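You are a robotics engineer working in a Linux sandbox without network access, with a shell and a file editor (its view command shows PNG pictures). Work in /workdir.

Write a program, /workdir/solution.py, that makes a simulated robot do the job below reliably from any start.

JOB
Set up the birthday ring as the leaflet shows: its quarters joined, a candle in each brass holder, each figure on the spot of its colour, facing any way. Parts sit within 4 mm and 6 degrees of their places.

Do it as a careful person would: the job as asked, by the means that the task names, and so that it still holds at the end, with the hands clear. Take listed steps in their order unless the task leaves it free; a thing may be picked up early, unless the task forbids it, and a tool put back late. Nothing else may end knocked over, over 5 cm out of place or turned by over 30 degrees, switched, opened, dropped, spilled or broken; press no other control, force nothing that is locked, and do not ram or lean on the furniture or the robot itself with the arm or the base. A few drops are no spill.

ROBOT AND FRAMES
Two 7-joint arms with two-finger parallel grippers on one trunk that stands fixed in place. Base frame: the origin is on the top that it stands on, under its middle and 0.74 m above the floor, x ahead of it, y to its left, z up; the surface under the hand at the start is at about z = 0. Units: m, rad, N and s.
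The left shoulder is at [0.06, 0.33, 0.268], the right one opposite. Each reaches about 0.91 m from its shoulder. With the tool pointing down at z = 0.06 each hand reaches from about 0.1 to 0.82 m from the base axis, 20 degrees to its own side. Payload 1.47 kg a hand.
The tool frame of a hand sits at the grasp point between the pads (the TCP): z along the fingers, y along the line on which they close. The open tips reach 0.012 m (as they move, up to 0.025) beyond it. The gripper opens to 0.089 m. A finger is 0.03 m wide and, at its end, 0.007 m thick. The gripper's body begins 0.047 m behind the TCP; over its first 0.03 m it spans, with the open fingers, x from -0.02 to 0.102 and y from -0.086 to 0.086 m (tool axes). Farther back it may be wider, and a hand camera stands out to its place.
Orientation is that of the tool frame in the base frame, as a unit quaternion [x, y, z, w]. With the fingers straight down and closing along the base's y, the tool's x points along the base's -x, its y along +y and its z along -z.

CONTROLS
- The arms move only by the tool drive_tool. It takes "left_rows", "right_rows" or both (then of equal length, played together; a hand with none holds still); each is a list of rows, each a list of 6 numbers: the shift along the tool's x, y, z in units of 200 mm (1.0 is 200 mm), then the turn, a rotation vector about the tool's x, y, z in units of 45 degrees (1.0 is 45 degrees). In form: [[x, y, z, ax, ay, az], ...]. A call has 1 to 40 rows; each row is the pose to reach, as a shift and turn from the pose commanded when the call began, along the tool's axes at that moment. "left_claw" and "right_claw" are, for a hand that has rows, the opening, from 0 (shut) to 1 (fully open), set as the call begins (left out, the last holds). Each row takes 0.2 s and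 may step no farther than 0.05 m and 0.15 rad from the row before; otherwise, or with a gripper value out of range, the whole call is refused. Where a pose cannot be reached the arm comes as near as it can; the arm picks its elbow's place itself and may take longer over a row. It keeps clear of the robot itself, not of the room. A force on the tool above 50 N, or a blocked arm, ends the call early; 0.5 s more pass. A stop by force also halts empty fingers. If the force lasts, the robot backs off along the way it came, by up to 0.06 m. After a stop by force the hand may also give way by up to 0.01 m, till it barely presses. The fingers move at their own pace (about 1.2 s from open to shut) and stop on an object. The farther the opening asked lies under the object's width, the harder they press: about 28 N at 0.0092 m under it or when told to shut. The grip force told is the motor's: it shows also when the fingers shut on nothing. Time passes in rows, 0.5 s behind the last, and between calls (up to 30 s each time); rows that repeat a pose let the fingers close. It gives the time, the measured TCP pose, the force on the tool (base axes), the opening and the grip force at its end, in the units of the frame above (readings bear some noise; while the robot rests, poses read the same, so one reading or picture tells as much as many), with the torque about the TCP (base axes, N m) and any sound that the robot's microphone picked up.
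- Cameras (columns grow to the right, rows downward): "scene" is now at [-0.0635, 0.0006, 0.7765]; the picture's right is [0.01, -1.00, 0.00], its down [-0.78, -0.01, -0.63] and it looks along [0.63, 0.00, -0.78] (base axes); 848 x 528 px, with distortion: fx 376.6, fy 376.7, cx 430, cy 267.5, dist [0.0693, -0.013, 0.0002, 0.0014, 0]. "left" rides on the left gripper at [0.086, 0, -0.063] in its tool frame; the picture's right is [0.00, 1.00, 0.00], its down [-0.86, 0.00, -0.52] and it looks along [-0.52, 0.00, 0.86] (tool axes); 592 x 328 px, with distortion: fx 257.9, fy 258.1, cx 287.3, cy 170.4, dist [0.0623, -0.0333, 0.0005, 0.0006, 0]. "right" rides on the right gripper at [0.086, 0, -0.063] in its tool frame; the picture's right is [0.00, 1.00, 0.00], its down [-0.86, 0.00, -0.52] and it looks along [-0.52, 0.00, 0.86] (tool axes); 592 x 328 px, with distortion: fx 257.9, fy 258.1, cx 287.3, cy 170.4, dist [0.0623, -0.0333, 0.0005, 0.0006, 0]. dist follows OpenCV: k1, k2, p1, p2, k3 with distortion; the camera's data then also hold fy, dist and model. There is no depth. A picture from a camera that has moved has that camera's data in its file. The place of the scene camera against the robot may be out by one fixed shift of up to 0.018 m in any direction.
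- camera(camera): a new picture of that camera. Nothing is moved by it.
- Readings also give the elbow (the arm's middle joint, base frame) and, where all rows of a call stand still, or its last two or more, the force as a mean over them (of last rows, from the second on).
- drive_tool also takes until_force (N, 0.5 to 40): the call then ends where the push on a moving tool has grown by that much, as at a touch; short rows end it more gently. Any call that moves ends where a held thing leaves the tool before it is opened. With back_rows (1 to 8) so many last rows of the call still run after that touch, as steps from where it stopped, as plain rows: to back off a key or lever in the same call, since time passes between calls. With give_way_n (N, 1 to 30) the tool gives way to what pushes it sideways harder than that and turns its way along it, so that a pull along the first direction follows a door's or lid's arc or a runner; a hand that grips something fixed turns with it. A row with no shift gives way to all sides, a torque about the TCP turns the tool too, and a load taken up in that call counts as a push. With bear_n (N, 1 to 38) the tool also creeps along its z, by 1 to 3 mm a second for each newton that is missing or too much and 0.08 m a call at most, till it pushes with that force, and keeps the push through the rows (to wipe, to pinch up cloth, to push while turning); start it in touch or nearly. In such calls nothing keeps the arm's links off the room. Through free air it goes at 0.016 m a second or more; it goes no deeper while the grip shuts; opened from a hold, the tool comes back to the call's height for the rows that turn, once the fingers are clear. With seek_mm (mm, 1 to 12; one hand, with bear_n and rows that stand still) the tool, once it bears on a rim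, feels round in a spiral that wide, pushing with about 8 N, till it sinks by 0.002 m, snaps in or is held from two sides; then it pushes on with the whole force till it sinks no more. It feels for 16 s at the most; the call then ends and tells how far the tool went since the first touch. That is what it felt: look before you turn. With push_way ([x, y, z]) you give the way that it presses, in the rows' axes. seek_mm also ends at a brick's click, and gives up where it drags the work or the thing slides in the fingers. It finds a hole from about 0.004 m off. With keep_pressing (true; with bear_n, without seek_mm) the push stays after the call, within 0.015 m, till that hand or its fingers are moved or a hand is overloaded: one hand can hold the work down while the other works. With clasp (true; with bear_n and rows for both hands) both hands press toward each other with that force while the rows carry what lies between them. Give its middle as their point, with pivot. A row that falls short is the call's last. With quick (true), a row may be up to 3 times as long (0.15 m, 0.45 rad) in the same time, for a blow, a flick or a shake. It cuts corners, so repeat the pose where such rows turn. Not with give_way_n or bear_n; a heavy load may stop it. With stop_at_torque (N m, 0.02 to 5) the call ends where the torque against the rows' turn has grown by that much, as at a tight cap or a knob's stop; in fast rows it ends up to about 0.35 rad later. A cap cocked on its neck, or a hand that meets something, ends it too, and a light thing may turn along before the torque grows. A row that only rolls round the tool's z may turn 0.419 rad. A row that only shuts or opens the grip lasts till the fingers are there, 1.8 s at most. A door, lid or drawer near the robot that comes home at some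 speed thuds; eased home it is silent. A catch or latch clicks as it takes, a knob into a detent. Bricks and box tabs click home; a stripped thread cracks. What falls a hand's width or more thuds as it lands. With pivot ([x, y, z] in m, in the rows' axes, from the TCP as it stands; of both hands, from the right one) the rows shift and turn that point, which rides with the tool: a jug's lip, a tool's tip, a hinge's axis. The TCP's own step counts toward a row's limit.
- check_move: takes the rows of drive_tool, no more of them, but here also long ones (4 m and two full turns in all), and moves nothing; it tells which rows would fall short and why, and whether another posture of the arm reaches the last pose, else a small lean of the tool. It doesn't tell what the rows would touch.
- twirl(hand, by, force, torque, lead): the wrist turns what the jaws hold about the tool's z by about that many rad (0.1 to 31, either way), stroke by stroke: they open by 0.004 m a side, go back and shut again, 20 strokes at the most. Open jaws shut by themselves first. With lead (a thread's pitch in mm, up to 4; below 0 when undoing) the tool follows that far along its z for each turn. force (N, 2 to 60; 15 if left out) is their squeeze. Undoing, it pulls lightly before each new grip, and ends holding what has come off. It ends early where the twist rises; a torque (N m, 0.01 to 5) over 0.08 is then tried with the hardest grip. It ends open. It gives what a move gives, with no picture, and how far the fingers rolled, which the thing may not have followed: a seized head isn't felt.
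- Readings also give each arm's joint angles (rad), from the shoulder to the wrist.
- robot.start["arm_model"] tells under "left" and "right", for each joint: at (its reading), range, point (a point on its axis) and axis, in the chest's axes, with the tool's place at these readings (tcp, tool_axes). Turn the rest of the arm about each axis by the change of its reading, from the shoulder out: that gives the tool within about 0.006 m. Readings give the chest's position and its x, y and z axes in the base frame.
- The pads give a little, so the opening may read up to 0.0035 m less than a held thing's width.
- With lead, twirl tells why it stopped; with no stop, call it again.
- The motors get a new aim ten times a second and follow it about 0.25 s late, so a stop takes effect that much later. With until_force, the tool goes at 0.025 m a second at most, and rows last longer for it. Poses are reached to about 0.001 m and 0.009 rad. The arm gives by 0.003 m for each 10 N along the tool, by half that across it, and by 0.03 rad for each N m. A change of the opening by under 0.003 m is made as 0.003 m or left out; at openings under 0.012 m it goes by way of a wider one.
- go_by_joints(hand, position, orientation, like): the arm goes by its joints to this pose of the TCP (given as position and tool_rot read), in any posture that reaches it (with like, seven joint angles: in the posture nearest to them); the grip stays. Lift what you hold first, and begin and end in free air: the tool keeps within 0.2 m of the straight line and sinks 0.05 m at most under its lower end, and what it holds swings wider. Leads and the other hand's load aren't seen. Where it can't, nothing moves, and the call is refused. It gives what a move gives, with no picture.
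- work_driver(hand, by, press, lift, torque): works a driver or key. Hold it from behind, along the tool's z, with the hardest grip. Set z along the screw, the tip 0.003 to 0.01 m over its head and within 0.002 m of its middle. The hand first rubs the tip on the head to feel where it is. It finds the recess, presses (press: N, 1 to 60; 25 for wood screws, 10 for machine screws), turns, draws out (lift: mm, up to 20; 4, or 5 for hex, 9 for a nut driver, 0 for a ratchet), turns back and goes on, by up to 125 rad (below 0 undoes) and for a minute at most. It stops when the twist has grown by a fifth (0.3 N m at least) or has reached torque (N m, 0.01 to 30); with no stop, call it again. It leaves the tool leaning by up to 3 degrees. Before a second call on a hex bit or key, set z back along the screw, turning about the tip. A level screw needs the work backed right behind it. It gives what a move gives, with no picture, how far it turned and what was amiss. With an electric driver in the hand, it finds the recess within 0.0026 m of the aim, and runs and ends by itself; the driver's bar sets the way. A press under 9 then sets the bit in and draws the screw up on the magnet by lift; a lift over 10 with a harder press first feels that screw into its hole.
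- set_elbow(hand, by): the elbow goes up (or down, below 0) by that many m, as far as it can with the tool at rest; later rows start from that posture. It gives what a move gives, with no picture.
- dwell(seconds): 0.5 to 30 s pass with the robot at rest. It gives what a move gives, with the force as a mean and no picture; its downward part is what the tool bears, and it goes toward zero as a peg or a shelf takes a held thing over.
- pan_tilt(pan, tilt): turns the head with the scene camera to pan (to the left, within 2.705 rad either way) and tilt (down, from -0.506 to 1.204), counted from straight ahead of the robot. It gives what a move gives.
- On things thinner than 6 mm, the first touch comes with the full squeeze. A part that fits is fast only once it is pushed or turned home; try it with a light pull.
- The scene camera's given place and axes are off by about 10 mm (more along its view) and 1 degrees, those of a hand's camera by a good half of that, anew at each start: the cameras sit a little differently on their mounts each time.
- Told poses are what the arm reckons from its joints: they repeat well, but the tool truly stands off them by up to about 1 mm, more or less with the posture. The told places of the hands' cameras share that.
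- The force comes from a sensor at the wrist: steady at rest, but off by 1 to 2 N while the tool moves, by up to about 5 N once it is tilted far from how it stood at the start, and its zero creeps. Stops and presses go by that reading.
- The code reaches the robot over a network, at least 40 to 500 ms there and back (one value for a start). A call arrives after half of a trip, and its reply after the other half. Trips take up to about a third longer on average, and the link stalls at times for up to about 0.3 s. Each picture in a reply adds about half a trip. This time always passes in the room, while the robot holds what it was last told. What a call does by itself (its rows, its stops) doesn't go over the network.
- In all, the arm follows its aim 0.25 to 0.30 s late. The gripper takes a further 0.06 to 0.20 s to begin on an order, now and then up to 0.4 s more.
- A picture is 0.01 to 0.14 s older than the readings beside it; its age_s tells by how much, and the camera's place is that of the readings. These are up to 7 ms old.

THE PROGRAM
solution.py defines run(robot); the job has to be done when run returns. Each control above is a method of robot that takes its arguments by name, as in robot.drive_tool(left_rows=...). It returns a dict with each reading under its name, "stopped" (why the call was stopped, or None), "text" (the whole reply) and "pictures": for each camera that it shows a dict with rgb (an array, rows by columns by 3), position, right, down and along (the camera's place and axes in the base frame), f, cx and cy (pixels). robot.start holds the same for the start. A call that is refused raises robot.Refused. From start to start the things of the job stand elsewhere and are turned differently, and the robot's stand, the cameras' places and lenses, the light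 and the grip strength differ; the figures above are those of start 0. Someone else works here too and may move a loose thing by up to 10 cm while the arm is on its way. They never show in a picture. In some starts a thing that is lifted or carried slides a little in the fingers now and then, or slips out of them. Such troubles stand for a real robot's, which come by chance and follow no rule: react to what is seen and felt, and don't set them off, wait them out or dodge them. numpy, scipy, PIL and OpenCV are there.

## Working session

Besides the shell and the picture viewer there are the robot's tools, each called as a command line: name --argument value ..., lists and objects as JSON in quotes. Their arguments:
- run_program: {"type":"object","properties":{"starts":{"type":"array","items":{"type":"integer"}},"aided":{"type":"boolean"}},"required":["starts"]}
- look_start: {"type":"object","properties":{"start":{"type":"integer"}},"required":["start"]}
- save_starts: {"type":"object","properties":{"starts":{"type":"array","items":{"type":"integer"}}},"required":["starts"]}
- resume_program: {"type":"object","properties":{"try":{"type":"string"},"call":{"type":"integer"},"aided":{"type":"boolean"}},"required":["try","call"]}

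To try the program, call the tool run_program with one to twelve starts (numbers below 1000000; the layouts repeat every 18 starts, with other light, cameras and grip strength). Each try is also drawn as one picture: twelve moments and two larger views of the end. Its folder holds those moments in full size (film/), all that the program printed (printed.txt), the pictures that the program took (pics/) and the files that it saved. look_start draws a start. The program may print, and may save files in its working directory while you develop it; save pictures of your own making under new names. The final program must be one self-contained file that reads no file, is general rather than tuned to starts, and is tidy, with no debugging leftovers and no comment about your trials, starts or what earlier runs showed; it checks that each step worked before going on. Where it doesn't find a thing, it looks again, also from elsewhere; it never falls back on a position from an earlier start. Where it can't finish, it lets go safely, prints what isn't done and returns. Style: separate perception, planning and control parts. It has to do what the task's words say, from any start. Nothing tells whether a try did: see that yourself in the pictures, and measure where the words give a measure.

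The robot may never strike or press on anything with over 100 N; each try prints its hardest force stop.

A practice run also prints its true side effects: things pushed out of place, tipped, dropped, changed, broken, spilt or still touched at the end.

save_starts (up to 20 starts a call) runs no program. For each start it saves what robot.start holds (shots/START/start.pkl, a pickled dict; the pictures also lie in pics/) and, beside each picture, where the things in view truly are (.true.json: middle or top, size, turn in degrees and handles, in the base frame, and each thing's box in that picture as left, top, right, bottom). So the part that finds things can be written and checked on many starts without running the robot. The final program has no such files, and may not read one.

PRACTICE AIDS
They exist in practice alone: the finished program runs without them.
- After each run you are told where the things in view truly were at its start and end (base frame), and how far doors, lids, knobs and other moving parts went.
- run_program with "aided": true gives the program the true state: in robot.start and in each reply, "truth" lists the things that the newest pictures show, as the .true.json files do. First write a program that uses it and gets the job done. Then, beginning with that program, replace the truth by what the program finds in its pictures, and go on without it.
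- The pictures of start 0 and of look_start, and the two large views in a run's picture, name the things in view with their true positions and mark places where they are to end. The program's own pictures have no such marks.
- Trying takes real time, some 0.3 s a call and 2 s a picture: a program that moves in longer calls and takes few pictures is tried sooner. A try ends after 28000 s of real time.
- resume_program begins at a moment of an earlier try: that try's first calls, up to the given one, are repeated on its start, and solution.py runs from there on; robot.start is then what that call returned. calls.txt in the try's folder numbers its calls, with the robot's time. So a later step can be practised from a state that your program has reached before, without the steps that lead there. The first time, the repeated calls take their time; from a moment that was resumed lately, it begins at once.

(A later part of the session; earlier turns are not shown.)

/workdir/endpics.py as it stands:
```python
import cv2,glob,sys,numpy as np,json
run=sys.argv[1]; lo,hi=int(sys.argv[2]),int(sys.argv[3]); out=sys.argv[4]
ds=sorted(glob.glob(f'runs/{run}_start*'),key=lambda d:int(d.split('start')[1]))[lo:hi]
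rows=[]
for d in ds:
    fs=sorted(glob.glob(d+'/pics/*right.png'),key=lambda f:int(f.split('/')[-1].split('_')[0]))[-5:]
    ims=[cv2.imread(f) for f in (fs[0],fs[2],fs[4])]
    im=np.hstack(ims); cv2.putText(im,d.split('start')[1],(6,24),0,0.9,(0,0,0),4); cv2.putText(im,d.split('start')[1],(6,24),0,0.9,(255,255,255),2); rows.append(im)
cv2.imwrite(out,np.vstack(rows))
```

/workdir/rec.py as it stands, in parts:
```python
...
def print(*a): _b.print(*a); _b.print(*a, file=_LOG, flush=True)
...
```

run_program --starts '[142,143,144,145,146,147,148,149,150,151,152,153]'

```text
start 142: the program ran to its end; ended at 1107 s after 621 calls; force stops 0; side effects: none; picture: runs/042_start142/film.png
truly, at the start (base frame, m): blue ring quarter middle [0.469, 0.016, 0.01], turned 178.0 degrees; green ring quarter middle [0.686, -0.279, 0.019], turned -105.0 degrees; yellow ring quarter middle [0.434, -0.257, 0.019], turned 73.0 degrees; red ring quarter middle [0.56, -0.283, 0.019], turned 90.0 degrees; brass candle holder middle [0.711, 0.284, 0.015], turned 44.0 degrees; beeswax candle middle [0.449, 0.192, 0.05], turned 90.0 degrees; brass candle holder middle [0.715, 0.221, 0.015], turned -49.0 degrees; beeswax candle middle [0.449, 0.254, 0.05], turned 90.0 degrees; brass candle holder middle [0.714, 0.36, 0.015], turned -14.0 degrees; beeswax candle middle [0.449, 0.316, 0.05], turned 90.0 degrees; brass candle holder middle [0.631, 0.433, 0.01], turned 41.0 degrees; beeswax candle middle [0.449, 0.378, 0.05], turned 90.0 degrees; wooden number four middle [0.523, 0.254, 0.042], turned 90.0 degrees; wooden sailing boat middle [0.597, 0.192, 0.042], turned 90.0 degrees; wooden fish middle [0.523, 0.378, 0.032], turned 90.0 degrees; wooden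 lighthouse middle [0.566, 0.414, 0.038], turned 156.0 degrees
truly, at the end (base frame, m): blue ring quarter middle [0.582, 0.0, 0.01], turned -90.0 degrees; green ring quarter middle [0.485, -0.099, 0.01], turned -179.0 degrees; yellow ring quarter middle [0.386, -0.002, 0.01], turned 90.0 degrees; red ring quarter middle [0.483, 0.097, 0.01], turned 0.0 degrees; brass candle holder middle [0.595, 0.0, 0.022], turned 43.0 degrees; beeswax candle middle [0.485, -0.112, 0.067], turned 70.0 degrees; brass candle holder middle [0.485, -0.112, 0.022], turned -78.0 degrees; beeswax candle middle [0.374, -0.003, 0.067], turned 60.0 degrees; brass candle holder middle [0.374, -0.003, 0.022], turned -41.0 degrees; beeswax candle middle [0.484, 0.109, 0.067], turned 65.0 degrees; brass candle holder middle [0.484, 0.109, 0.022], turned -51.0 degrees; beeswax candle middle [0.595, 0.0, 0.067], turned 93.0 degrees; wooden number four middle [0.389, -0.057, 0.043], turned 135.0 degrees; wooden sailing boat middle [0.54, -0.096, 0.043], turned 135.0 degrees; wooden fish middle [0.429, -0.097, 0.033], turned 136.0 degrees; wooden lighthouse middle [0.579, 0.056, 0.045], turned -46.0 degrees
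The birthday ring is set up.

start 143: the program ran to its end; ended at 941 s after 527 calls; force stops 0; side effects: none; picture: runs/042_start143/film.png
truly, at the start (base frame, m): blue ring quarter middle [0.476, 0.047, 0.01], turned -155.0 degrees; green ring quarter middle [0.668, -0.151, 0.018], turned 63.0 degrees; yellow ring quarter middle [0.442, -0.273, 0.019], turned 89.0 degrees; red ring quarter middle [0.54, -0.275, 0.019], turned 89.0 degrees; brass candle holder middle [0.671, 0.192, 0.021], turned 90.0 degrees; beeswax candle middle [0.449, 0.192, 0.05], turned 90.0 degrees; brass candle holder middle [0.711, 0.31, 0.015], turned -22.0 degrees; beeswax candle middle [0.449, 0.254, 0.05], turned 90.0 degrees; brass candle holder middle [0.715, 0.208, 0.015], turned -46.0 degrees; beeswax candle middle [0.449, 0.316, 0.05], turned 90.0 degrees; brass candle holder middle [0.712, 0.374, 0.015], turned -31.0 degrees; beeswax candle middle [0.449, 0.378, 0.05], turned 90.0 degrees; wooden number four middle [0.473, 0.152, 0.036], turned -167.0 degrees; wooden sailing boat middle [0.597, 0.192, 0.042], turned 90.0 degrees; wooden fish middle [0.523, 0.378, 0.032], turned 90.0 degrees; wooden lighthouse middle [0.404, 0.396, 0.038], turned 131.0 degrees
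truly, at the end (base frame, m): blue ring quarter middle [0.581, 0.048, 0.01], turned -60.0 degrees; green ring quarter middle [0.545, -0.086, 0.01], turned -150.0 degrees; yellow ring quarter middle [0.411, -0.05, 0.01], turned 120.0 degrees; red ring quarter middle [0.448, 0.084, 0.01], turned 29.0 degrees; brass candle holder middle [0.4, -0.055, 0.022], turned 119.0 degrees; beeswax candle middle [0.593, 0.053, 0.067], turned 73.0 degrees; brass candle holder middle [0.593, 0.053, 0.022], turned -52.0 degrees; beeswax candle middle [0.443, 0.094, 0.067], turned 68.0 degrees; brass candle holder middle [0.443, 0.094, 0.022], turned -103.0 degrees; beeswax candle middle [0.552, -0.097, 0.067], turned 48.0 degrees; brass candle holder middle [0.552, -0.097, 0.022], turned -67.0 degrees; beeswax candle middle [0.4, -0.056, 0.067], turned 74.0 degrees; wooden number four middle [0.44, -0.096, 0.043], turned 135.0 degrees; wooden sailing boat middle [0.592, -0.057, 0.043], turned 150.0 degrees; wooden fish middle [0.497, -0.112, 0.033], turned 135.0 degrees; wooden lighthouse middle [0.552, 0.094, 0.045], turned 150.0 degrees
The birthday ring is set up.

start 144: the program ran to its end; ended at 1083 s after 574 calls; force stops 0; side effects: none; picture: runs/042_start144/film.png
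truly, at the start (base frame, m): blue ring quarter middle [0.49, -0.002, 0.01], turned -138.0 degrees; green ring quarter middle [0.677, -0.265, 0.019], turned 94.0 degrees; yellow ring quarter middle [0.482, -0.277, 0.019], turned 94.0 degrees; red ring quarter middle [0.579, -0.271, 0.019], turned 94.0 degrees; brass candle holder middle [0.657, 0.177, 0.021], turned 88.0 degrees; beeswax candle middle [0.435, 0.185, 0.05], turned 88.0 degrees; brass candle holder middle [0.714, 0.277, 0.015], turned -156.0 degrees; beeswax candle middle [0.438, 0.247, 0.05], turned 88.0 degrees; brass candle holder middle [0.544, 0.416, 0.015], turned 75.0 degrees; beeswax candle middle [0.44, 0.309, 0.05], turned 88.0 degrees; brass candle holder middle [0.686, 0.417, 0.015], turned -70.0 degrees; beeswax candle middle [0.442, 0.371, 0.05], turned 88.0 degrees; wooden number four middle [0.512, 0.244, 0.042], turned 88.0 degrees; wooden sailing boat middle [0.711, 0.228, 0.036], turned 83.0 degrees; wooden fish middle [0.516, 0.368, 0.032], turned 88.0 degrees; wooden lighthouse middle [0.478, 0.415, 0.038], turned -149.0 degrees
truly, at the end (base frame, m): blue ring quarter middle [0.587, 0.05, 0.01], turned -61.0 degrees; green ring quarter middle [0.55, -0.083, 0.01], turned -151.0 degrees; yellow ring quarter middle [0.417, -0.046, 0.01], turned 119.0 degrees; red ring quarter middle [0.454, 0.087, 0.01], turned 30.0 degrees; brass candle holder middle [0.556, -0.094, 0.022], turned 52.0 degrees; beeswax candle middle [0.407, -0.053, 0.067], turned 62.0 degrees; brass candle holder middle [0.449, 0.097, 0.022], turned 97.0 degrees; beeswax candle middle [0.449, 0.097, 0.067], turned 63.0 degrees; brass candle holder middle [0.407, -0.052, 0.022], turned 108.0 degrees;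 beeswax candle middle [0.557, -0.094, 0.067], turned 49.0 degrees; brass candle holder middle [0.598, 0.057, 0.022], turned -64.0 degrees; beeswax candle middle [0.598, 0.057, 0.067], turned 50.0 degrees; wooden number four middle [0.447, -0.093, 0.043], turned 134.0 degrees; wooden sailing boat middle [0.597, -0.054, 0.043], turned 149.0 degrees; wooden fish middle [0.501, -0.108, 0.033], turned 134.0 degrees; wooden lighthouse middle [0.558, 0.097, 0.045], turned 0.0 degrees
Trouble: the yellow is not where it was.
Trouble: the holder slipped out of the fingers.
The birthday ring is set up.

start 145: the program ran to its end; ended at 1138 s after 579 calls; force stops 0; side effects: none; picture: runs/042_start145/film.png
truly, at the start (base frame, m): blue ring quarter middle [0.452, -0.045, 0.01], turned 170.0 degrees; green ring quarter middle [0.594, -0.271, 0.019], turned 101.0 degrees; yellow ring quarter middle [0.38, -0.249, 0.019], turned 92.0 degrees; red ring quarter middle [0.477, -0.246, 0.019], turned 92.0 degrees; brass candle holder middle [0.637, 0.153, 0.015], turned -154.0 degrees; beeswax candle middle [0.399, 0.192, 0.05], turned 90.0 degrees; brass candle holder middle [0.666, 0.328, 0.015], turned -11.0 degrees; beeswax candle middle [0.399, 0.254, 0.05], turned 90.0 degrees; brass candle holder middle [0.621, 0.316, 0.021], turned 90.0 degrees; beeswax candle middle [0.399, 0.316, 0.05], turned 90.0 degrees; brass candle holder middle [0.621, 0.378, 0.021], turned 90.0 degrees; beeswax candle middle [0.399, 0.378, 0.05], turned 90.0 degrees; wooden number four middle [0.473, 0.254, 0.042], turned 90.0 degrees; wooden sailing boat middle [0.532, 0.094, 0.009], turned 11.0 degrees; wooden fish middle [0.473, 0.378, 0.032], turned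 90.0 degrees; wooden lighthouse middle [0.547, 0.316, 0.044], turned 90.0 degrees
truly, at the end (base frame, m): blue ring quarter middle [0.543, 0.062, 0.01], turned -61.0 degrees; green ring quarter middle [0.506, -0.071, 0.01], turned -150.0 degrees; yellow ring quarter middle [0.373, -0.034, 0.01], turned 119.0 degrees; red ring quarter middle [0.41, 0.099, 0.01], turned 30.0 degrees; brass candle holder middle [0.554, 0.068, 0.022], turned -98.0 degrees; beeswax candle middle [0.363, -0.041, 0.067], turned 73.0 degrees; brass candle holder middle [0.404, 0.109, 0.022], turned -41.0 degrees; beeswax candle middle [0.403, 0.11, 0.067], turned 66.0 degrees; brass candle holder middle [0.512, -0.083, 0.022], turned 56.0 degrees; beeswax candle middle [0.553, 0.068, 0.067], turned 66.0 degrees; brass candle holder middle [0.363, -0.041, 0.022], turned 106.0 degrees; beeswax candle middle [0.513, -0.083, 0.067], turned 80.0 degrees; wooden number four middle [0.402, -0.081, 0.043], turned 134.0 degrees; wooden sailing boat middle [0.553, -0.042, 0.043], turned 29.0 degrees; wooden fish middle [0.457, -0.097, 0.033], turned 135.0 degrees; wooden lighthouse middle [0.514, 0.109, 0.045], turned 149.0 degrees
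The birthday ring is set up.

start 146: the program ran to its end; ended at 1066 s after 554 calls; force stops 0; side effects: none; picture: runs/042_start146/film.png
truly, at the start (base frame, m): blue ring quarter middle [0.488, 0.021, 0.01], turned -170.0 degrees; green ring quarter middle [0.674, -0.217, 0.019], turned 116.0 degrees; yellow ring quarter middle [0.446, -0.283, 0.019], turned 91.0 degrees; red ring quarter middle [0.544, -0.282, 0.019], turned 91.0 degrees; brass candle holder middle [0.66, 0.195, 0.021], turned 89.0 degrees; beeswax candle middle [0.438, 0.199, 0.05], turned 89.0 degrees; brass candle holder middle [0.661, 0.257, 0.021], turned 89.0 degrees; beeswax candle middle [0.439, 0.261, 0.05], turned 89.0 degrees; brass candle holder middle [0.662, 0.319, 0.021], turned 89.0 degrees; beeswax candle middle [0.44, 0.323, 0.05], turned 89.0 degrees; brass candle holder middle [0.717, 0.34, 0.015], turned -53.0 degrees; beeswax candle middle [0.441, 0.385, 0.05], turned 89.0 degrees; wooden number four middle [0.513, 0.26, 0.042], turned 89.0 degrees; wooden sailing boat middle [0.586, 0.197, 0.042], turned 89.0 degrees; wooden fish middle [0.515, 0.384, 0.032], turned 89.0 degrees; wooden lighthouse middle [0.708, 0.256, 0.038], turned 180.0 degrees
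truly, at the end (base frame, m): blue ring quarter middle [0.59, -0.002, 0.01], turned -90.0 degrees; green ring quarter middle [0.493, -0.1, 0.01], turned -180.0 degrees; yellow ring quarter middle [0.394, -0.002, 0.01], turned 90.0 degrees; red ring quarter middle [0.492, 0.096, 0.01], turned 0.0 degrees; brass candle holder middle [0.382, -0.001, 0.022], turned 98.0 degrees; beeswax candle middle [0.492, -0.113, 0.067], turned 62.0 degrees; brass candle holder middle [0.493, -0.112, 0.022], turned 19.0 degrees; beeswax candle middle [0.382, -0.001, 0.067], turned 52.0 degrees; brass candle holder middle [0.493, 0.108, 0.022], turned 5.0 degrees; beeswax candle middle [0.603, -0.002, 0.067], turned 63.0 degrees; brass candle holder middle [0.603, -0.002, 0.022], turned -70.0 degrees; beeswax candle middle [0.493, 0.108, 0.067], turned 94.0 degrees; wooden number four middle [0.397, -0.057, 0.043], turned 135.0 degrees; wooden sailing boat middle [0.548, -0.097, 0.043], turned 135.0 degrees; wooden fish middle [0.437, -0.097, 0.033], turned 135.0 degrees; wooden lighthouse middle [0.588, 0.053, 0.045], turned 150.0 degrees
Trouble: the yellow is not where it was.
The birthday ring is set up.

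start 147: the program ran to its end; ended at 1159 s after 587 calls; force stops 0; side effects: none; picture: runs/042_start147/film.png
truly, at the start (base frame, m): blue ring quarter middle [0.487, 0.004, 0.01], turned -39.0 degrees; green ring quarter middle [0.716, -0.167, 0.019], turned -108.0 degrees; yellow ring quarter middle [0.454, -0.204, 0.019], turned 89.0 degrees; red ring quarter middle [0.56, -0.278, 0.019], turned 88.0 degrees; brass candle holder middle [0.658, 0.169, 0.021], turned 91.0 degrees; beeswax candle middle [0.436, 0.165, 0.05], turned 91.0 degrees; brass candle holder middle [0.657, 0.231, 0.021], turned 91.0 degrees; beeswax candle middle [0.435, 0.227, 0.05], turned 91.0 degrees; brass candle holder middle [0.712, 0.414, 0.015], turned -152.0 degrees; beeswax candle middle [0.434, 0.289, 0.05], turned 91.0 degrees; brass candle holder middle [0.713, 0.353, 0.015], turned -84.0 degrees; beeswax candle middle [0.433, 0.351, 0.05], turned 91.0 degrees; wooden number four middle [0.509, 0.229, 0.042], turned 91.0 degrees; wooden sailing boat middle [0.584, 0.168, 0.042], turned 91.0 degrees; wooden fish middle [0.507, 0.353, 0.032], turned 91.0 degrees; wooden lighthouse middle [0.582, 0.292, 0.044], turned 91.0 degrees
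truly, at the end (base frame, m): blue ring quarter middle [0.546, 0.074, 0.01], turned -31.0 degrees; green ring quarter middle [0.582, -0.061, 0.01], turned -120.0 degrees; yellow ring quarter middle [0.448, -0.096, 0.01], turned 149.0 degrees; red ring quarter middle [0.413, 0.038, 0.01], turned 60.0 degrees; brass candle holder middle [0.593, -0.068, 0.022], turned 82.0 degrees; beeswax candle middle [0.552, 0.085, 0.067], turned 78.0 degrees; brass candle holder middle [0.441, -0.107, 0.022], turned -8.0 degrees; beeswax candle middle [0.442, -0.107, 0.067], turned 58.0 degrees; brass candle holder middle [0.552, 0.085, 0.022], turned -128.0 degrees; beeswax candle middle [0.593, -0.068, 0.067], turned 69.0 degrees; brass candle holder middle [0.403, 0.044, 0.022], turned -111.0 degrees; beeswax candle middle [0.403, 0.044, 0.067], turned 54.0 degrees; wooden number four middle [0.497, -0.123, 0.043], turned 134.0 degrees; wooden sailing boat middle [0.607, -0.013, 0.043], turned 150.0 degrees; wooden fish middle [0.552, -0.108, 0.033], turned 135.0 degrees; wooden lighthouse middle [0.497, 0.1, 0.045], turned 149.0 degrees
Trouble: the holder is not where it was.
Trouble: the fingers met something beside the holder.
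The birthday ring is set up.

start 148: the program ran to its end; ended at 969 s after 561 calls; force stops 0; side effects: none; picture: runs/042_start148/film.png
truly, at the start (base frame, m): blue ring quarter middle [0.479, -0.006, 0.01], turned -156.0 degrees; green ring quarter middle [0.678, -0.167, 0.019], turned 104.0 degrees; yellow ring quarter middle [0.457, -0.282, 0.019], turned 92.0 degrees; red ring quarter middle [0.554, -0.279, 0.019], turned 92.0 degrees; brass candle holder middle [0.671, 0.192, 0.021], turned 90.0 degrees; beeswax candle middle [0.449, 0.192, 0.05], turned 90.0 degrees; brass candle holder middle [0.671, 0.254, 0.021], turned 90.0 degrees; beeswax candle middle [0.449, 0.254, 0.05], turned 90.0 degrees; brass candle holder middle [0.671, 0.316, 0.021], turned 90.0 degrees; beeswax candle middle [0.449, 0.316, 0.05], turned 90.0 degrees; brass candle holder middle [0.665, 0.432, 0.01], turned -177.0 degrees; beeswax candle middle [0.449, 0.378, 0.05], turned 90.0 degrees; wooden number four middle [0.523, 0.254, 0.042], turned 90.0 degrees; wooden sailing boat middle [0.597, 0.192, 0.042], turned 90.0 degrees; wooden fish middle [0.523, 0.378, 0.032], turned 90.0 degrees; wooden lighthouse middle [0.597, 0.316, 0.044], turned 90.0 degrees
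truly, at the end (base frame, m): blue ring quarter middle [0.577, -0.001, 0.01], turned -89.0 degrees; green ring quarter middle [0.482, -0.1, 0.01], turned -179.0 degrees; yellow ring quarter middle [0.382, -0.004, 0.01], turned 91.0 degrees; red ring quarter middle [0.477, 0.096, 0.01], turned 1.0 degrees; brass candle holder middle [0.481, -0.113, 0.022], turned 38.0 degrees; beeswax candle middle [0.478, 0.109, 0.067], turned 75.0 degrees; brass candle holder middle [0.478, 0.109, 0.022], turned 20.0 degrees; beeswax candle middle [0.482, -0.112, 0.067], turned 52.0 degrees; brass candle holder middle [0.37, -0.004, 0.022], turned 71.0 degrees; beeswax candle middle [0.37, -0.004, 0.067], turned 47.0 degrees; brass candle holder middle [0.59, 0.0, 0.022], turned 61.0 degrees; beeswax candle middle [0.59, -0.001, 0.067], turned 89.0 degrees; wooden number four middle [0.386, -0.059, 0.043], turned 136.0 degrees; wooden sailing boat middle [0.536, -0.097, 0.043], turned 136.0 degrees; wooden fish middle [0.426, -0.098, 0.033], turned 136.0 degrees; wooden lighthouse middle [0.574, 0.055, 0.045], turned 151.0 degrees
The birthday ring is set up.

start 149: the program ran to its end; ended at 1009 s after 545 calls; force stops 0; side effects: none; picture: runs/042_start149/film.png
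truly, at the start (base frame, m): blue ring quarter middle [0.474, 0.0, 0.01], turned 3.0 degrees; green ring quarter middle [0.68, -0.323, 0.019], turned -86.0 degrees; yellow ring quarter middle [0.477, -0.288, 0.019], turned 91.0 degrees; red ring quarter middle [0.574, -0.287, 0.019], turned 91.0 degrees; brass candle holder middle [0.716, 0.379, 0.015], turned 73.0 degrees; beeswax candle middle [0.449, 0.192, 0.05], turned 90.0 degrees; brass candle holder middle [0.419, 0.414, 0.015], turned 63.0 degrees; beeswax candle middle [0.449, 0.254, 0.05], turned 90.0 degrees; brass candle holder middle [0.484, 0.154, 0.015], turned -76.0 degrees; beeswax candle middle [0.449, 0.316, 0.05], turned 90.0 degrees; brass candle holder middle [0.671, 0.378, 0.021], turned 90.0 degrees; beeswax candle middle [0.449, 0.378, 0.05], turned 90.0 degrees; wooden number four middle [0.523, 0.254, 0.042], turned 90.0 degrees; wooden sailing boat middle [0.597, 0.192, 0.042], turned 90.0 degrees; wooden fish middle [0.523, 0.378, 0.032], turned 90.0 degrees; wooden lighthouse middle [0.597, 0.316, 0.044], turned 90.0 degrees
truly, at the end (base frame, m): blue ring quarter middle [0.58, 0.027, 0.01], turned -75.0 degrees; green ring quarter middle [0.511, -0.093, 0.01], turned -165.0 degrees; yellow ring quarter middle [0.391, -0.024, 0.01], turned 105.0 degrees; red ring quarter middle [0.461, 0.096, 0.01], turned 15.0 degrees; brass candle holder middle [0.514, -0.105, 0.022], turned -8.0 degrees; beeswax candle middle [0.459, 0.109, 0.067], turned 87.0 degrees; brass candle holder middle [0.379, -0.027, 0.022], turned 145.0 degrees; beeswax candle middle [0.592, 0.029, 0.067], turned 69.0 degrees; brass candle holder middle [0.458, 0.109, 0.022], turned -37.0 degrees; beeswax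 candle middle [0.515, -0.106, 0.067], turned 47.0 degrees; brass candle holder middle [0.592, 0.03, 0.022], turned 89.0 degrees; beeswax candle middle [0.38, -0.028, 0.067], turned 80.0 degrees; wooden number four middle [0.408, -0.076, 0.043], turned 135.0 degrees; wooden sailing boat middle [0.564, -0.077, 0.043], turned 135.0 degrees; wooden fish middle [0.457, -0.105, 0.033], turned 135.0 degrees; wooden lighthouse middle [0.563, 0.08, 0.045], turned 149.0 degrees
The birthday ring is set up.

start 150: the program ran to its end; ended at 1125 s after 641 calls; force stops 0; side effects: none; picture: runs/042_start150/film.png
truly, at the start (base frame, m): blue ring quarter middle [0.429, -0.02, 0.01], turned -104.0 degrees; green ring quarter middle [0.696, -0.157, 0.019], turned 79.0 degrees; yellow ring quarter middle [0.462, -0.275, 0.019], turned 90.0 degrees; red ring quarter middle [0.646, -0.345, 0.019], turned -164.0 degrees; brass candle holder middle [0.671, 0.192, 0.021], turned 90.0 degrees; beeswax candle middle [0.449, 0.192, 0.05], turned 90.0 degrees; brass candle holder middle [0.641, 0.139, 0.01], turned 173.0 degrees; beeswax candle middle [0.449, 0.254, 0.05], turned 90.0 degrees; brass candle holder middle [0.711, 0.381, 0.015], turned -139.0 degrees; beeswax candle middle [0.449, 0.316, 0.05], turned 90.0 degrees; brass candle holder middle [0.715, 0.193, 0.015], turned 70.0 degrees; beeswax candle middle [0.449, 0.378, 0.05], turned 90.0 degrees; wooden number four middle [0.523, 0.254, 0.042], turned 90.0 degrees; wooden sailing boat middle [0.471, 0.11, 0.009], turned 1.0 degrees; wooden fish middle [0.523, 0.378, 0.032], turned 90.0 degrees; wooden lighthouse middle [0.597, 0.316, 0.044], turned 90.0 degrees
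truly, at the end (base frame, m): blue ring quarter middle [0.586, 0.0, 0.01], turned -92.0 degrees; green ring quarter middle [0.486, -0.095, 0.01], turned 178.0 degrees; yellow ring quarter middle [0.391, 0.006, 0.01], turned 88.0 degrees; red ring quarter middle [0.491, 0.101, 0.01], turned -2.0 degrees; brass candle holder middle [0.486, -0.108, 0.022], turned 21.0 degrees; beeswax candle middle [0.486, -0.108, 0.067], turned 70.0 degrees; brass candle holder middle [0.379, 0.006, 0.022], turned -84.0 degrees; beeswax candle middle [0.598, -0.001, 0.067], turned 73.0 degrees; brass candle holder middle [0.492, 0.113, 0.022], turned 139.0 degrees; beeswax candle middle [0.492, 0.113, 0.067], turned 63.0 degrees; brass candle holder middle [0.598, -0.001, 0.022], turned 49.0 degrees; beeswax candle middle [0.379, 0.006, 0.067], turned 82.0 degrees; wooden number four middle [0.392, -0.049, 0.043], turned 133.0 degrees; wooden sailing boat middle [0.541, -0.094, 0.043], turned 28.0 degrees; wooden fish middle [0.431, -0.091, 0.033], turned 133.0 degrees; wooden lighthouse middle [0.585, 0.055, 0.045], turned 148.0 degrees
Trouble: the red does not go in.
The birthday ring is set up.

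start 151: the program ran to its end; ended at 1072 s after 602 calls; force stops 0; side effects: none; picture: runs/042_start151/film.png
truly, at the start (base frame, m): blue ring quarter middle [0.464, 0.072, 0.01], turned 20.0 degrees; green ring quarter middle [0.643, -0.205, 0.019], turned -84.0 degrees; yellow ring quarter middle [0.439, -0.284, 0.019], turned 94.0 degrees; red ring quarter middle [0.536, -0.277, 0.019], turned 94.0 degrees; brass candle holder middle [0.71, 0.163, 0.015], turned -154.0 degrees; beeswax candle middle [0.443, 0.189, 0.05], turned 90.0 degrees; brass candle holder middle [0.665, 0.252, 0.021], turned 90.0 degrees; beeswax candle middle [0.443, 0.251, 0.05], turned 90.0 degrees; brass candle holder middle [0.713, 0.33, 0.015], turned -62.0 degrees; beeswax candle middle [0.443, 0.313, 0.05], turned 90.0 degrees; brass candle holder middle [0.721, 0.387, 0.01], turned 130.0 degrees; beeswax candle middle [0.443, 0.375, 0.05], turned 90.0 degrees; wooden number four middle [0.517, 0.251, 0.042], turned 90.0 degrees; wooden sailing boat middle [0.591, 0.189, 0.042], turned 90.0 degrees; wooden fish middle [0.517, 0.375, 0.032], turned 90.0 degrees; wooden lighthouse middle [0.591, 0.313, 0.044], turned 90.0 degrees
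truly, at the end (base frame, m): blue ring quarter middle [0.574, 0.003, 0.01], turned -90.0 degrees; green ring quarter middle [0.478, -0.096, 0.01], turned -179.0 degrees; yellow ring quarter middle [0.38, 0.0, 0.01], turned 91.0 degrees; red ring quarter middle [0.476, 0.1, 0.01], turned 1.0 degrees; brass candle holder middle [0.587, 0.002, 0.022], turned -129.0 degrees; beeswax candle middle [0.587, 0.002, 0.067], turned 82.0 degrees; brass candle holder middle [0.476, 0.112, 0.022], turned 29.0 degrees; beeswax candle middle [0.476, 0.112, 0.067], turned 74.0 degrees; brass candle holder middle [0.367, 0.001, 0.022], turned -67.0 degrees; beeswax candle middle [0.479, -0.109, 0.067], turned 55.0 degrees; brass candle holder middle [0.478, -0.109, 0.022], turned 127.0 degrees; beeswax candle middle [0.367, 0.001, 0.067], turned 45.0 degrees; wooden number four middle [0.382, -0.055, 0.043], turned 136.0 degrees; wooden sailing boat middle [0.532, -0.093, 0.043], turned 136.0 degrees; wooden fish middle [0.423, -0.095, 0.033], turned 135.0 degrees; wooden lighthouse middle [0.572, 0.058, 0.045], turned 150.0 degrees
Trouble: the yellow slipped out of the fingers.
The birthday ring is set up.

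start 152: the program ran to its end; ended at 1112 s after 582 calls; force stops 0; side effects: none; picture: runs/042_start152/film.png
truly, at the start (base frame, m): blue ring quarter middle [0.463, 0.03, 0.01], turned -142.0 degrees; green ring quarter middle [0.633, -0.218, 0.019], turned 92.0 degrees; yellow ring quarter middle [0.438, -0.225, 0.019], turned 92.0 degrees; red ring quarter middle [0.536, -0.222, 0.019], turned 92.0 degrees; brass candle holder middle [0.712, 0.199, 0.015], turned -92.0 degrees; beeswax candle middle [0.449, 0.192, 0.05], turned 90.0 degrees; brass candle holder middle [0.67, 0.192, 0.02], turned -101.0 degrees; beeswax candle middle [0.449, 0.254, 0.05], turned 90.0 degrees; brass candle holder middle [0.714, 0.35, 0.015], turned 164.0 degrees; beeswax candle middle [0.449, 0.316, 0.05], turned 90.0 degrees; brass candle holder middle [0.671, 0.378, 0.021], turned 90.0 degrees; beeswax candle middle [0.449, 0.378, 0.05], turned 90.0 degrees; wooden number four middle [0.523, 0.254, 0.042], turned 90.0 degrees; wooden sailing boat middle [0.597, 0.192, 0.042], turned 90.0 degrees; wooden fish middle [0.523, 0.378, 0.032], turned 90.0 degrees; wooden lighthouse middle [0.597, 0.316, 0.044], turned 90.0 degrees
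truly, at the end (base frame, m): blue ring quarter middle [0.49, 0.114, 0.01], turned -30.0 degrees; green ring quarter middle [0.525, -0.02, 0.01], turned -121.0 degrees; yellow ring quarter middle [0.389, -0.055, 0.01], turned 149.0 degrees; red ring quarter middle [0.356, 0.079, 0.01], turned 59.0 degrees; brass candle holder middle [0.345, 0.086, 0.022], turned -132.0 degrees; beeswax candle middle [0.383, -0.066, 0.067], turned 58.0 degrees; brass candle holder middle [0.383, -0.066, 0.022], turned 172.0 degrees; beeswax candle middle [0.495, 0.124, 0.067], turned 77.0 degrees; brass candle holder middle [0.536, -0.027, 0.022], turned 125.0 degrees; beeswax candle middle [0.536, -0.027, 0.067], turned 67.0 degrees; brass candle holder middle [0.496, 0.125, 0.022], turned 129.0 degrees; beeswax candle middle [0.345, 0.085, 0.067], turned 76.0 degrees; wooden number four middle [0.438, -0.081, 0.043], turned 134.0 degrees; wooden sailing boat middle [0.551, 0.028, 0.043], turned 149.0 degrees; wooden fish middle [0.495, -0.066, 0.033], turned 134.0 degrees; wooden lighthouse middle [0.441, 0.14, 0.045], turned 150.0 degrees
The birthday ring is set up.

start 153: the program ran to its end; ended at 1130 s after 656 calls; force stops 0; side effects: none; picture: runs/042_start153/film.png
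truly, at the start (base frame, m): blue ring quarter middle [0.435, -0.007, 0.01], turned 27.0 degrees; green ring quarter middle [0.72, -0.24, 0.017], turned -86.0 degrees; yellow ring quarter middle [0.431, -0.218, 0.019], turned -130.0 degrees; red ring quarter middle [0.594, -0.219, 0.019], turned 104.0 degrees; brass candle holder middle [0.715, 0.163, 0.015], turned -78.0 degrees; beeswax candle middle [0.449, 0.192, 0.05], turned 90.0 degrees; brass candle holder middle [0.715, 0.298, 0.015], turned -176.0 degrees; beeswax candle middle [0.449, 0.254, 0.05], turned 90.0 degrees; brass candle holder middle [0.715, 0.23, 0.015], turned -82.0 degrees; beeswax candle middle [0.449, 0.316, 0.05], turned 90.0 degrees; brass candle holder middle [0.451, 0.414, 0.015], turned 95.0 degrees; beeswax candle middle [0.449, 0.378, 0.05], turned 90.0 degrees; wooden number four middle [0.523, 0.254, 0.042], turned 90.0 degrees; wooden sailing boat middle [0.597, 0.192, 0.042], turned 90.0 degrees; wooden fish middle [0.554, 0.417, 0.026], turned 104.0 degrees; wooden lighthouse middle [0.714, 0.338, 0.038], turned 165.0 degrees
truly, at the end (base frame, m): blue ring quarter middle [0.555, 0.051, 0.01], turned -61.0 degrees; green ring quarter middle [0.518, -0.082, 0.01], turned -150.0 degrees; yellow ring quarter middle [0.385, -0.046, 0.01], turned 119.0 degrees; red ring quarter middle [0.422, 0.088, 0.01], turned 30.0 degrees; brass candle holder middle [0.524, -0.093, 0.022], turned -104.0 degrees; beeswax candle middle [0.374, -0.052, 0.067], turned 62.0 degrees; brass candle holder middle [0.565, 0.057, 0.022], turned 155.0 degrees; beeswax candle middle [0.565, 0.057, 0.067], turned 65.0 degrees; brass candle holder middle [0.415, 0.1, 0.022], turned -111.0 degrees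; beeswax candle middle [0.525, -0.093, 0.067], turned 50.0 degrees; brass candle holder middle [0.373, -0.052, 0.022], turned -175.0 degrees; beeswax candle middle [0.415, 0.1, 0.067], turned 91.0 degrees; wooden number four middle [0.414, -0.093, 0.043], turned 134.0 degrees; wooden sailing boat middle [0.564, -0.053, 0.043], turned 149.0 degrees; wooden fish middle [0.469, -0.107, 0.033], turned 60.0 degrees; wooden lighthouse middle [0.526, 0.098, 0.045], turned 149.0 degrees
Trouble: the red slipped out of the fingers.
Trouble: something is in the way above the green.
The birthday ring is set up.
```

```bash
cd /workdir && cmp solution.py runs/042_start153/solution.py && echo "solution.py is the file of run 042" && python endpics.py 042 0 4 v/e1.png && python endpics.py 042 4 8 v/e2.png && python endpics.py 042 8 12 v/e3.png
python - <<'E'
import numpy as np
# true end states reported for run 042: quarters blue, green, yellow, red (x, y, turn)
Q={142:[(.582,0,-90),(.485,-.099,-179),(.386,-.002,90),(.483,.097,0)],
143:[(.581,.048,-60),(.545,-.086,-150),(.411,-.05,120),(.448,.084,29)],
144:[(.587,.05,-61),(.55,-.083,-151),(.417,-.046,119),(.454,.087,30)],
145:[(.543,.062,-61),(.506,-.071,-150),(.373,-.034,119),(.41,.099,30)],
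146:[(.59,-.002,-90),(.493,-.1,-180),(.394,-.002,90),(.492,.096,0)],
147:[(.546,.074,-31),(.582,-.061,-120),(.448,-.096,149),(.413,.038,60)],
148:[(.577,-.001,-89),(.482,-.1,-179),(.382,-.004,91),(.477,.096,1)],
149:[(.58,.027,-75),(.511,-.093,-165),(.391,-.024,105),(.461,.096,15)],
150:[(.586,0,-92),(.486,-.095,178),(.391,.006,88),(.491,.101,-2)],
151:[(.574,.003,-90),(.478,-.096,-179),(.38,0,91),(.476,.1,1)],
152:[(.49,.114,-30),(.525,-.02,-121),(.389,-.055,149),(.356,.079,59)],
153:[(.555,.051,-61),(.518,-.082,-150),(.385,-.046,119),(.422,.088,30)]}
for s,q in Q.items():
    q=np.array(q); c=q[:,:2].mean(0); turn=(q[:,2]+90*np.arange(4)-q[0,2]+180)%360-180; a=np.radians(q[0,2]+turn.mean()+90-90*np.arange(4))
    ideal=c+0.097*np.c_[np.cos(a),np.sin(a)]
    print(s,'worst quarter off %.1f mm, %.1f deg'%(np.linalg.norm(q[:,:2]-ideal,axis=1).max()*1000,np.ptp(turn)))
E
```

```text
solution.py is the file of run 042
142 worst quarter off 1.2 mm, 1.0 deg
143 worst quarter off 1.3 mm, 1.0 deg
144 worst quarter off 0.7 mm, 1.0 deg
145 worst quarter off 0.6 mm, 1.0 deg
146 worst quarter off 1.3 mm, 0.0 deg
147 worst quarter off 1.7 mm, 1.0 deg
148 worst quarter off 1.5 mm, 0.0 deg
149 worst quarter off 1.1 mm, 0.0 deg
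150 worst quarter off 1.4 mm, 0.0 deg
151 worst quarter off 1.3 mm, 1.0 deg
152 worst quarter off 1.8 mm, 1.0 deg
153 worst quarter off 1.1 mm, 1.0 deg
```

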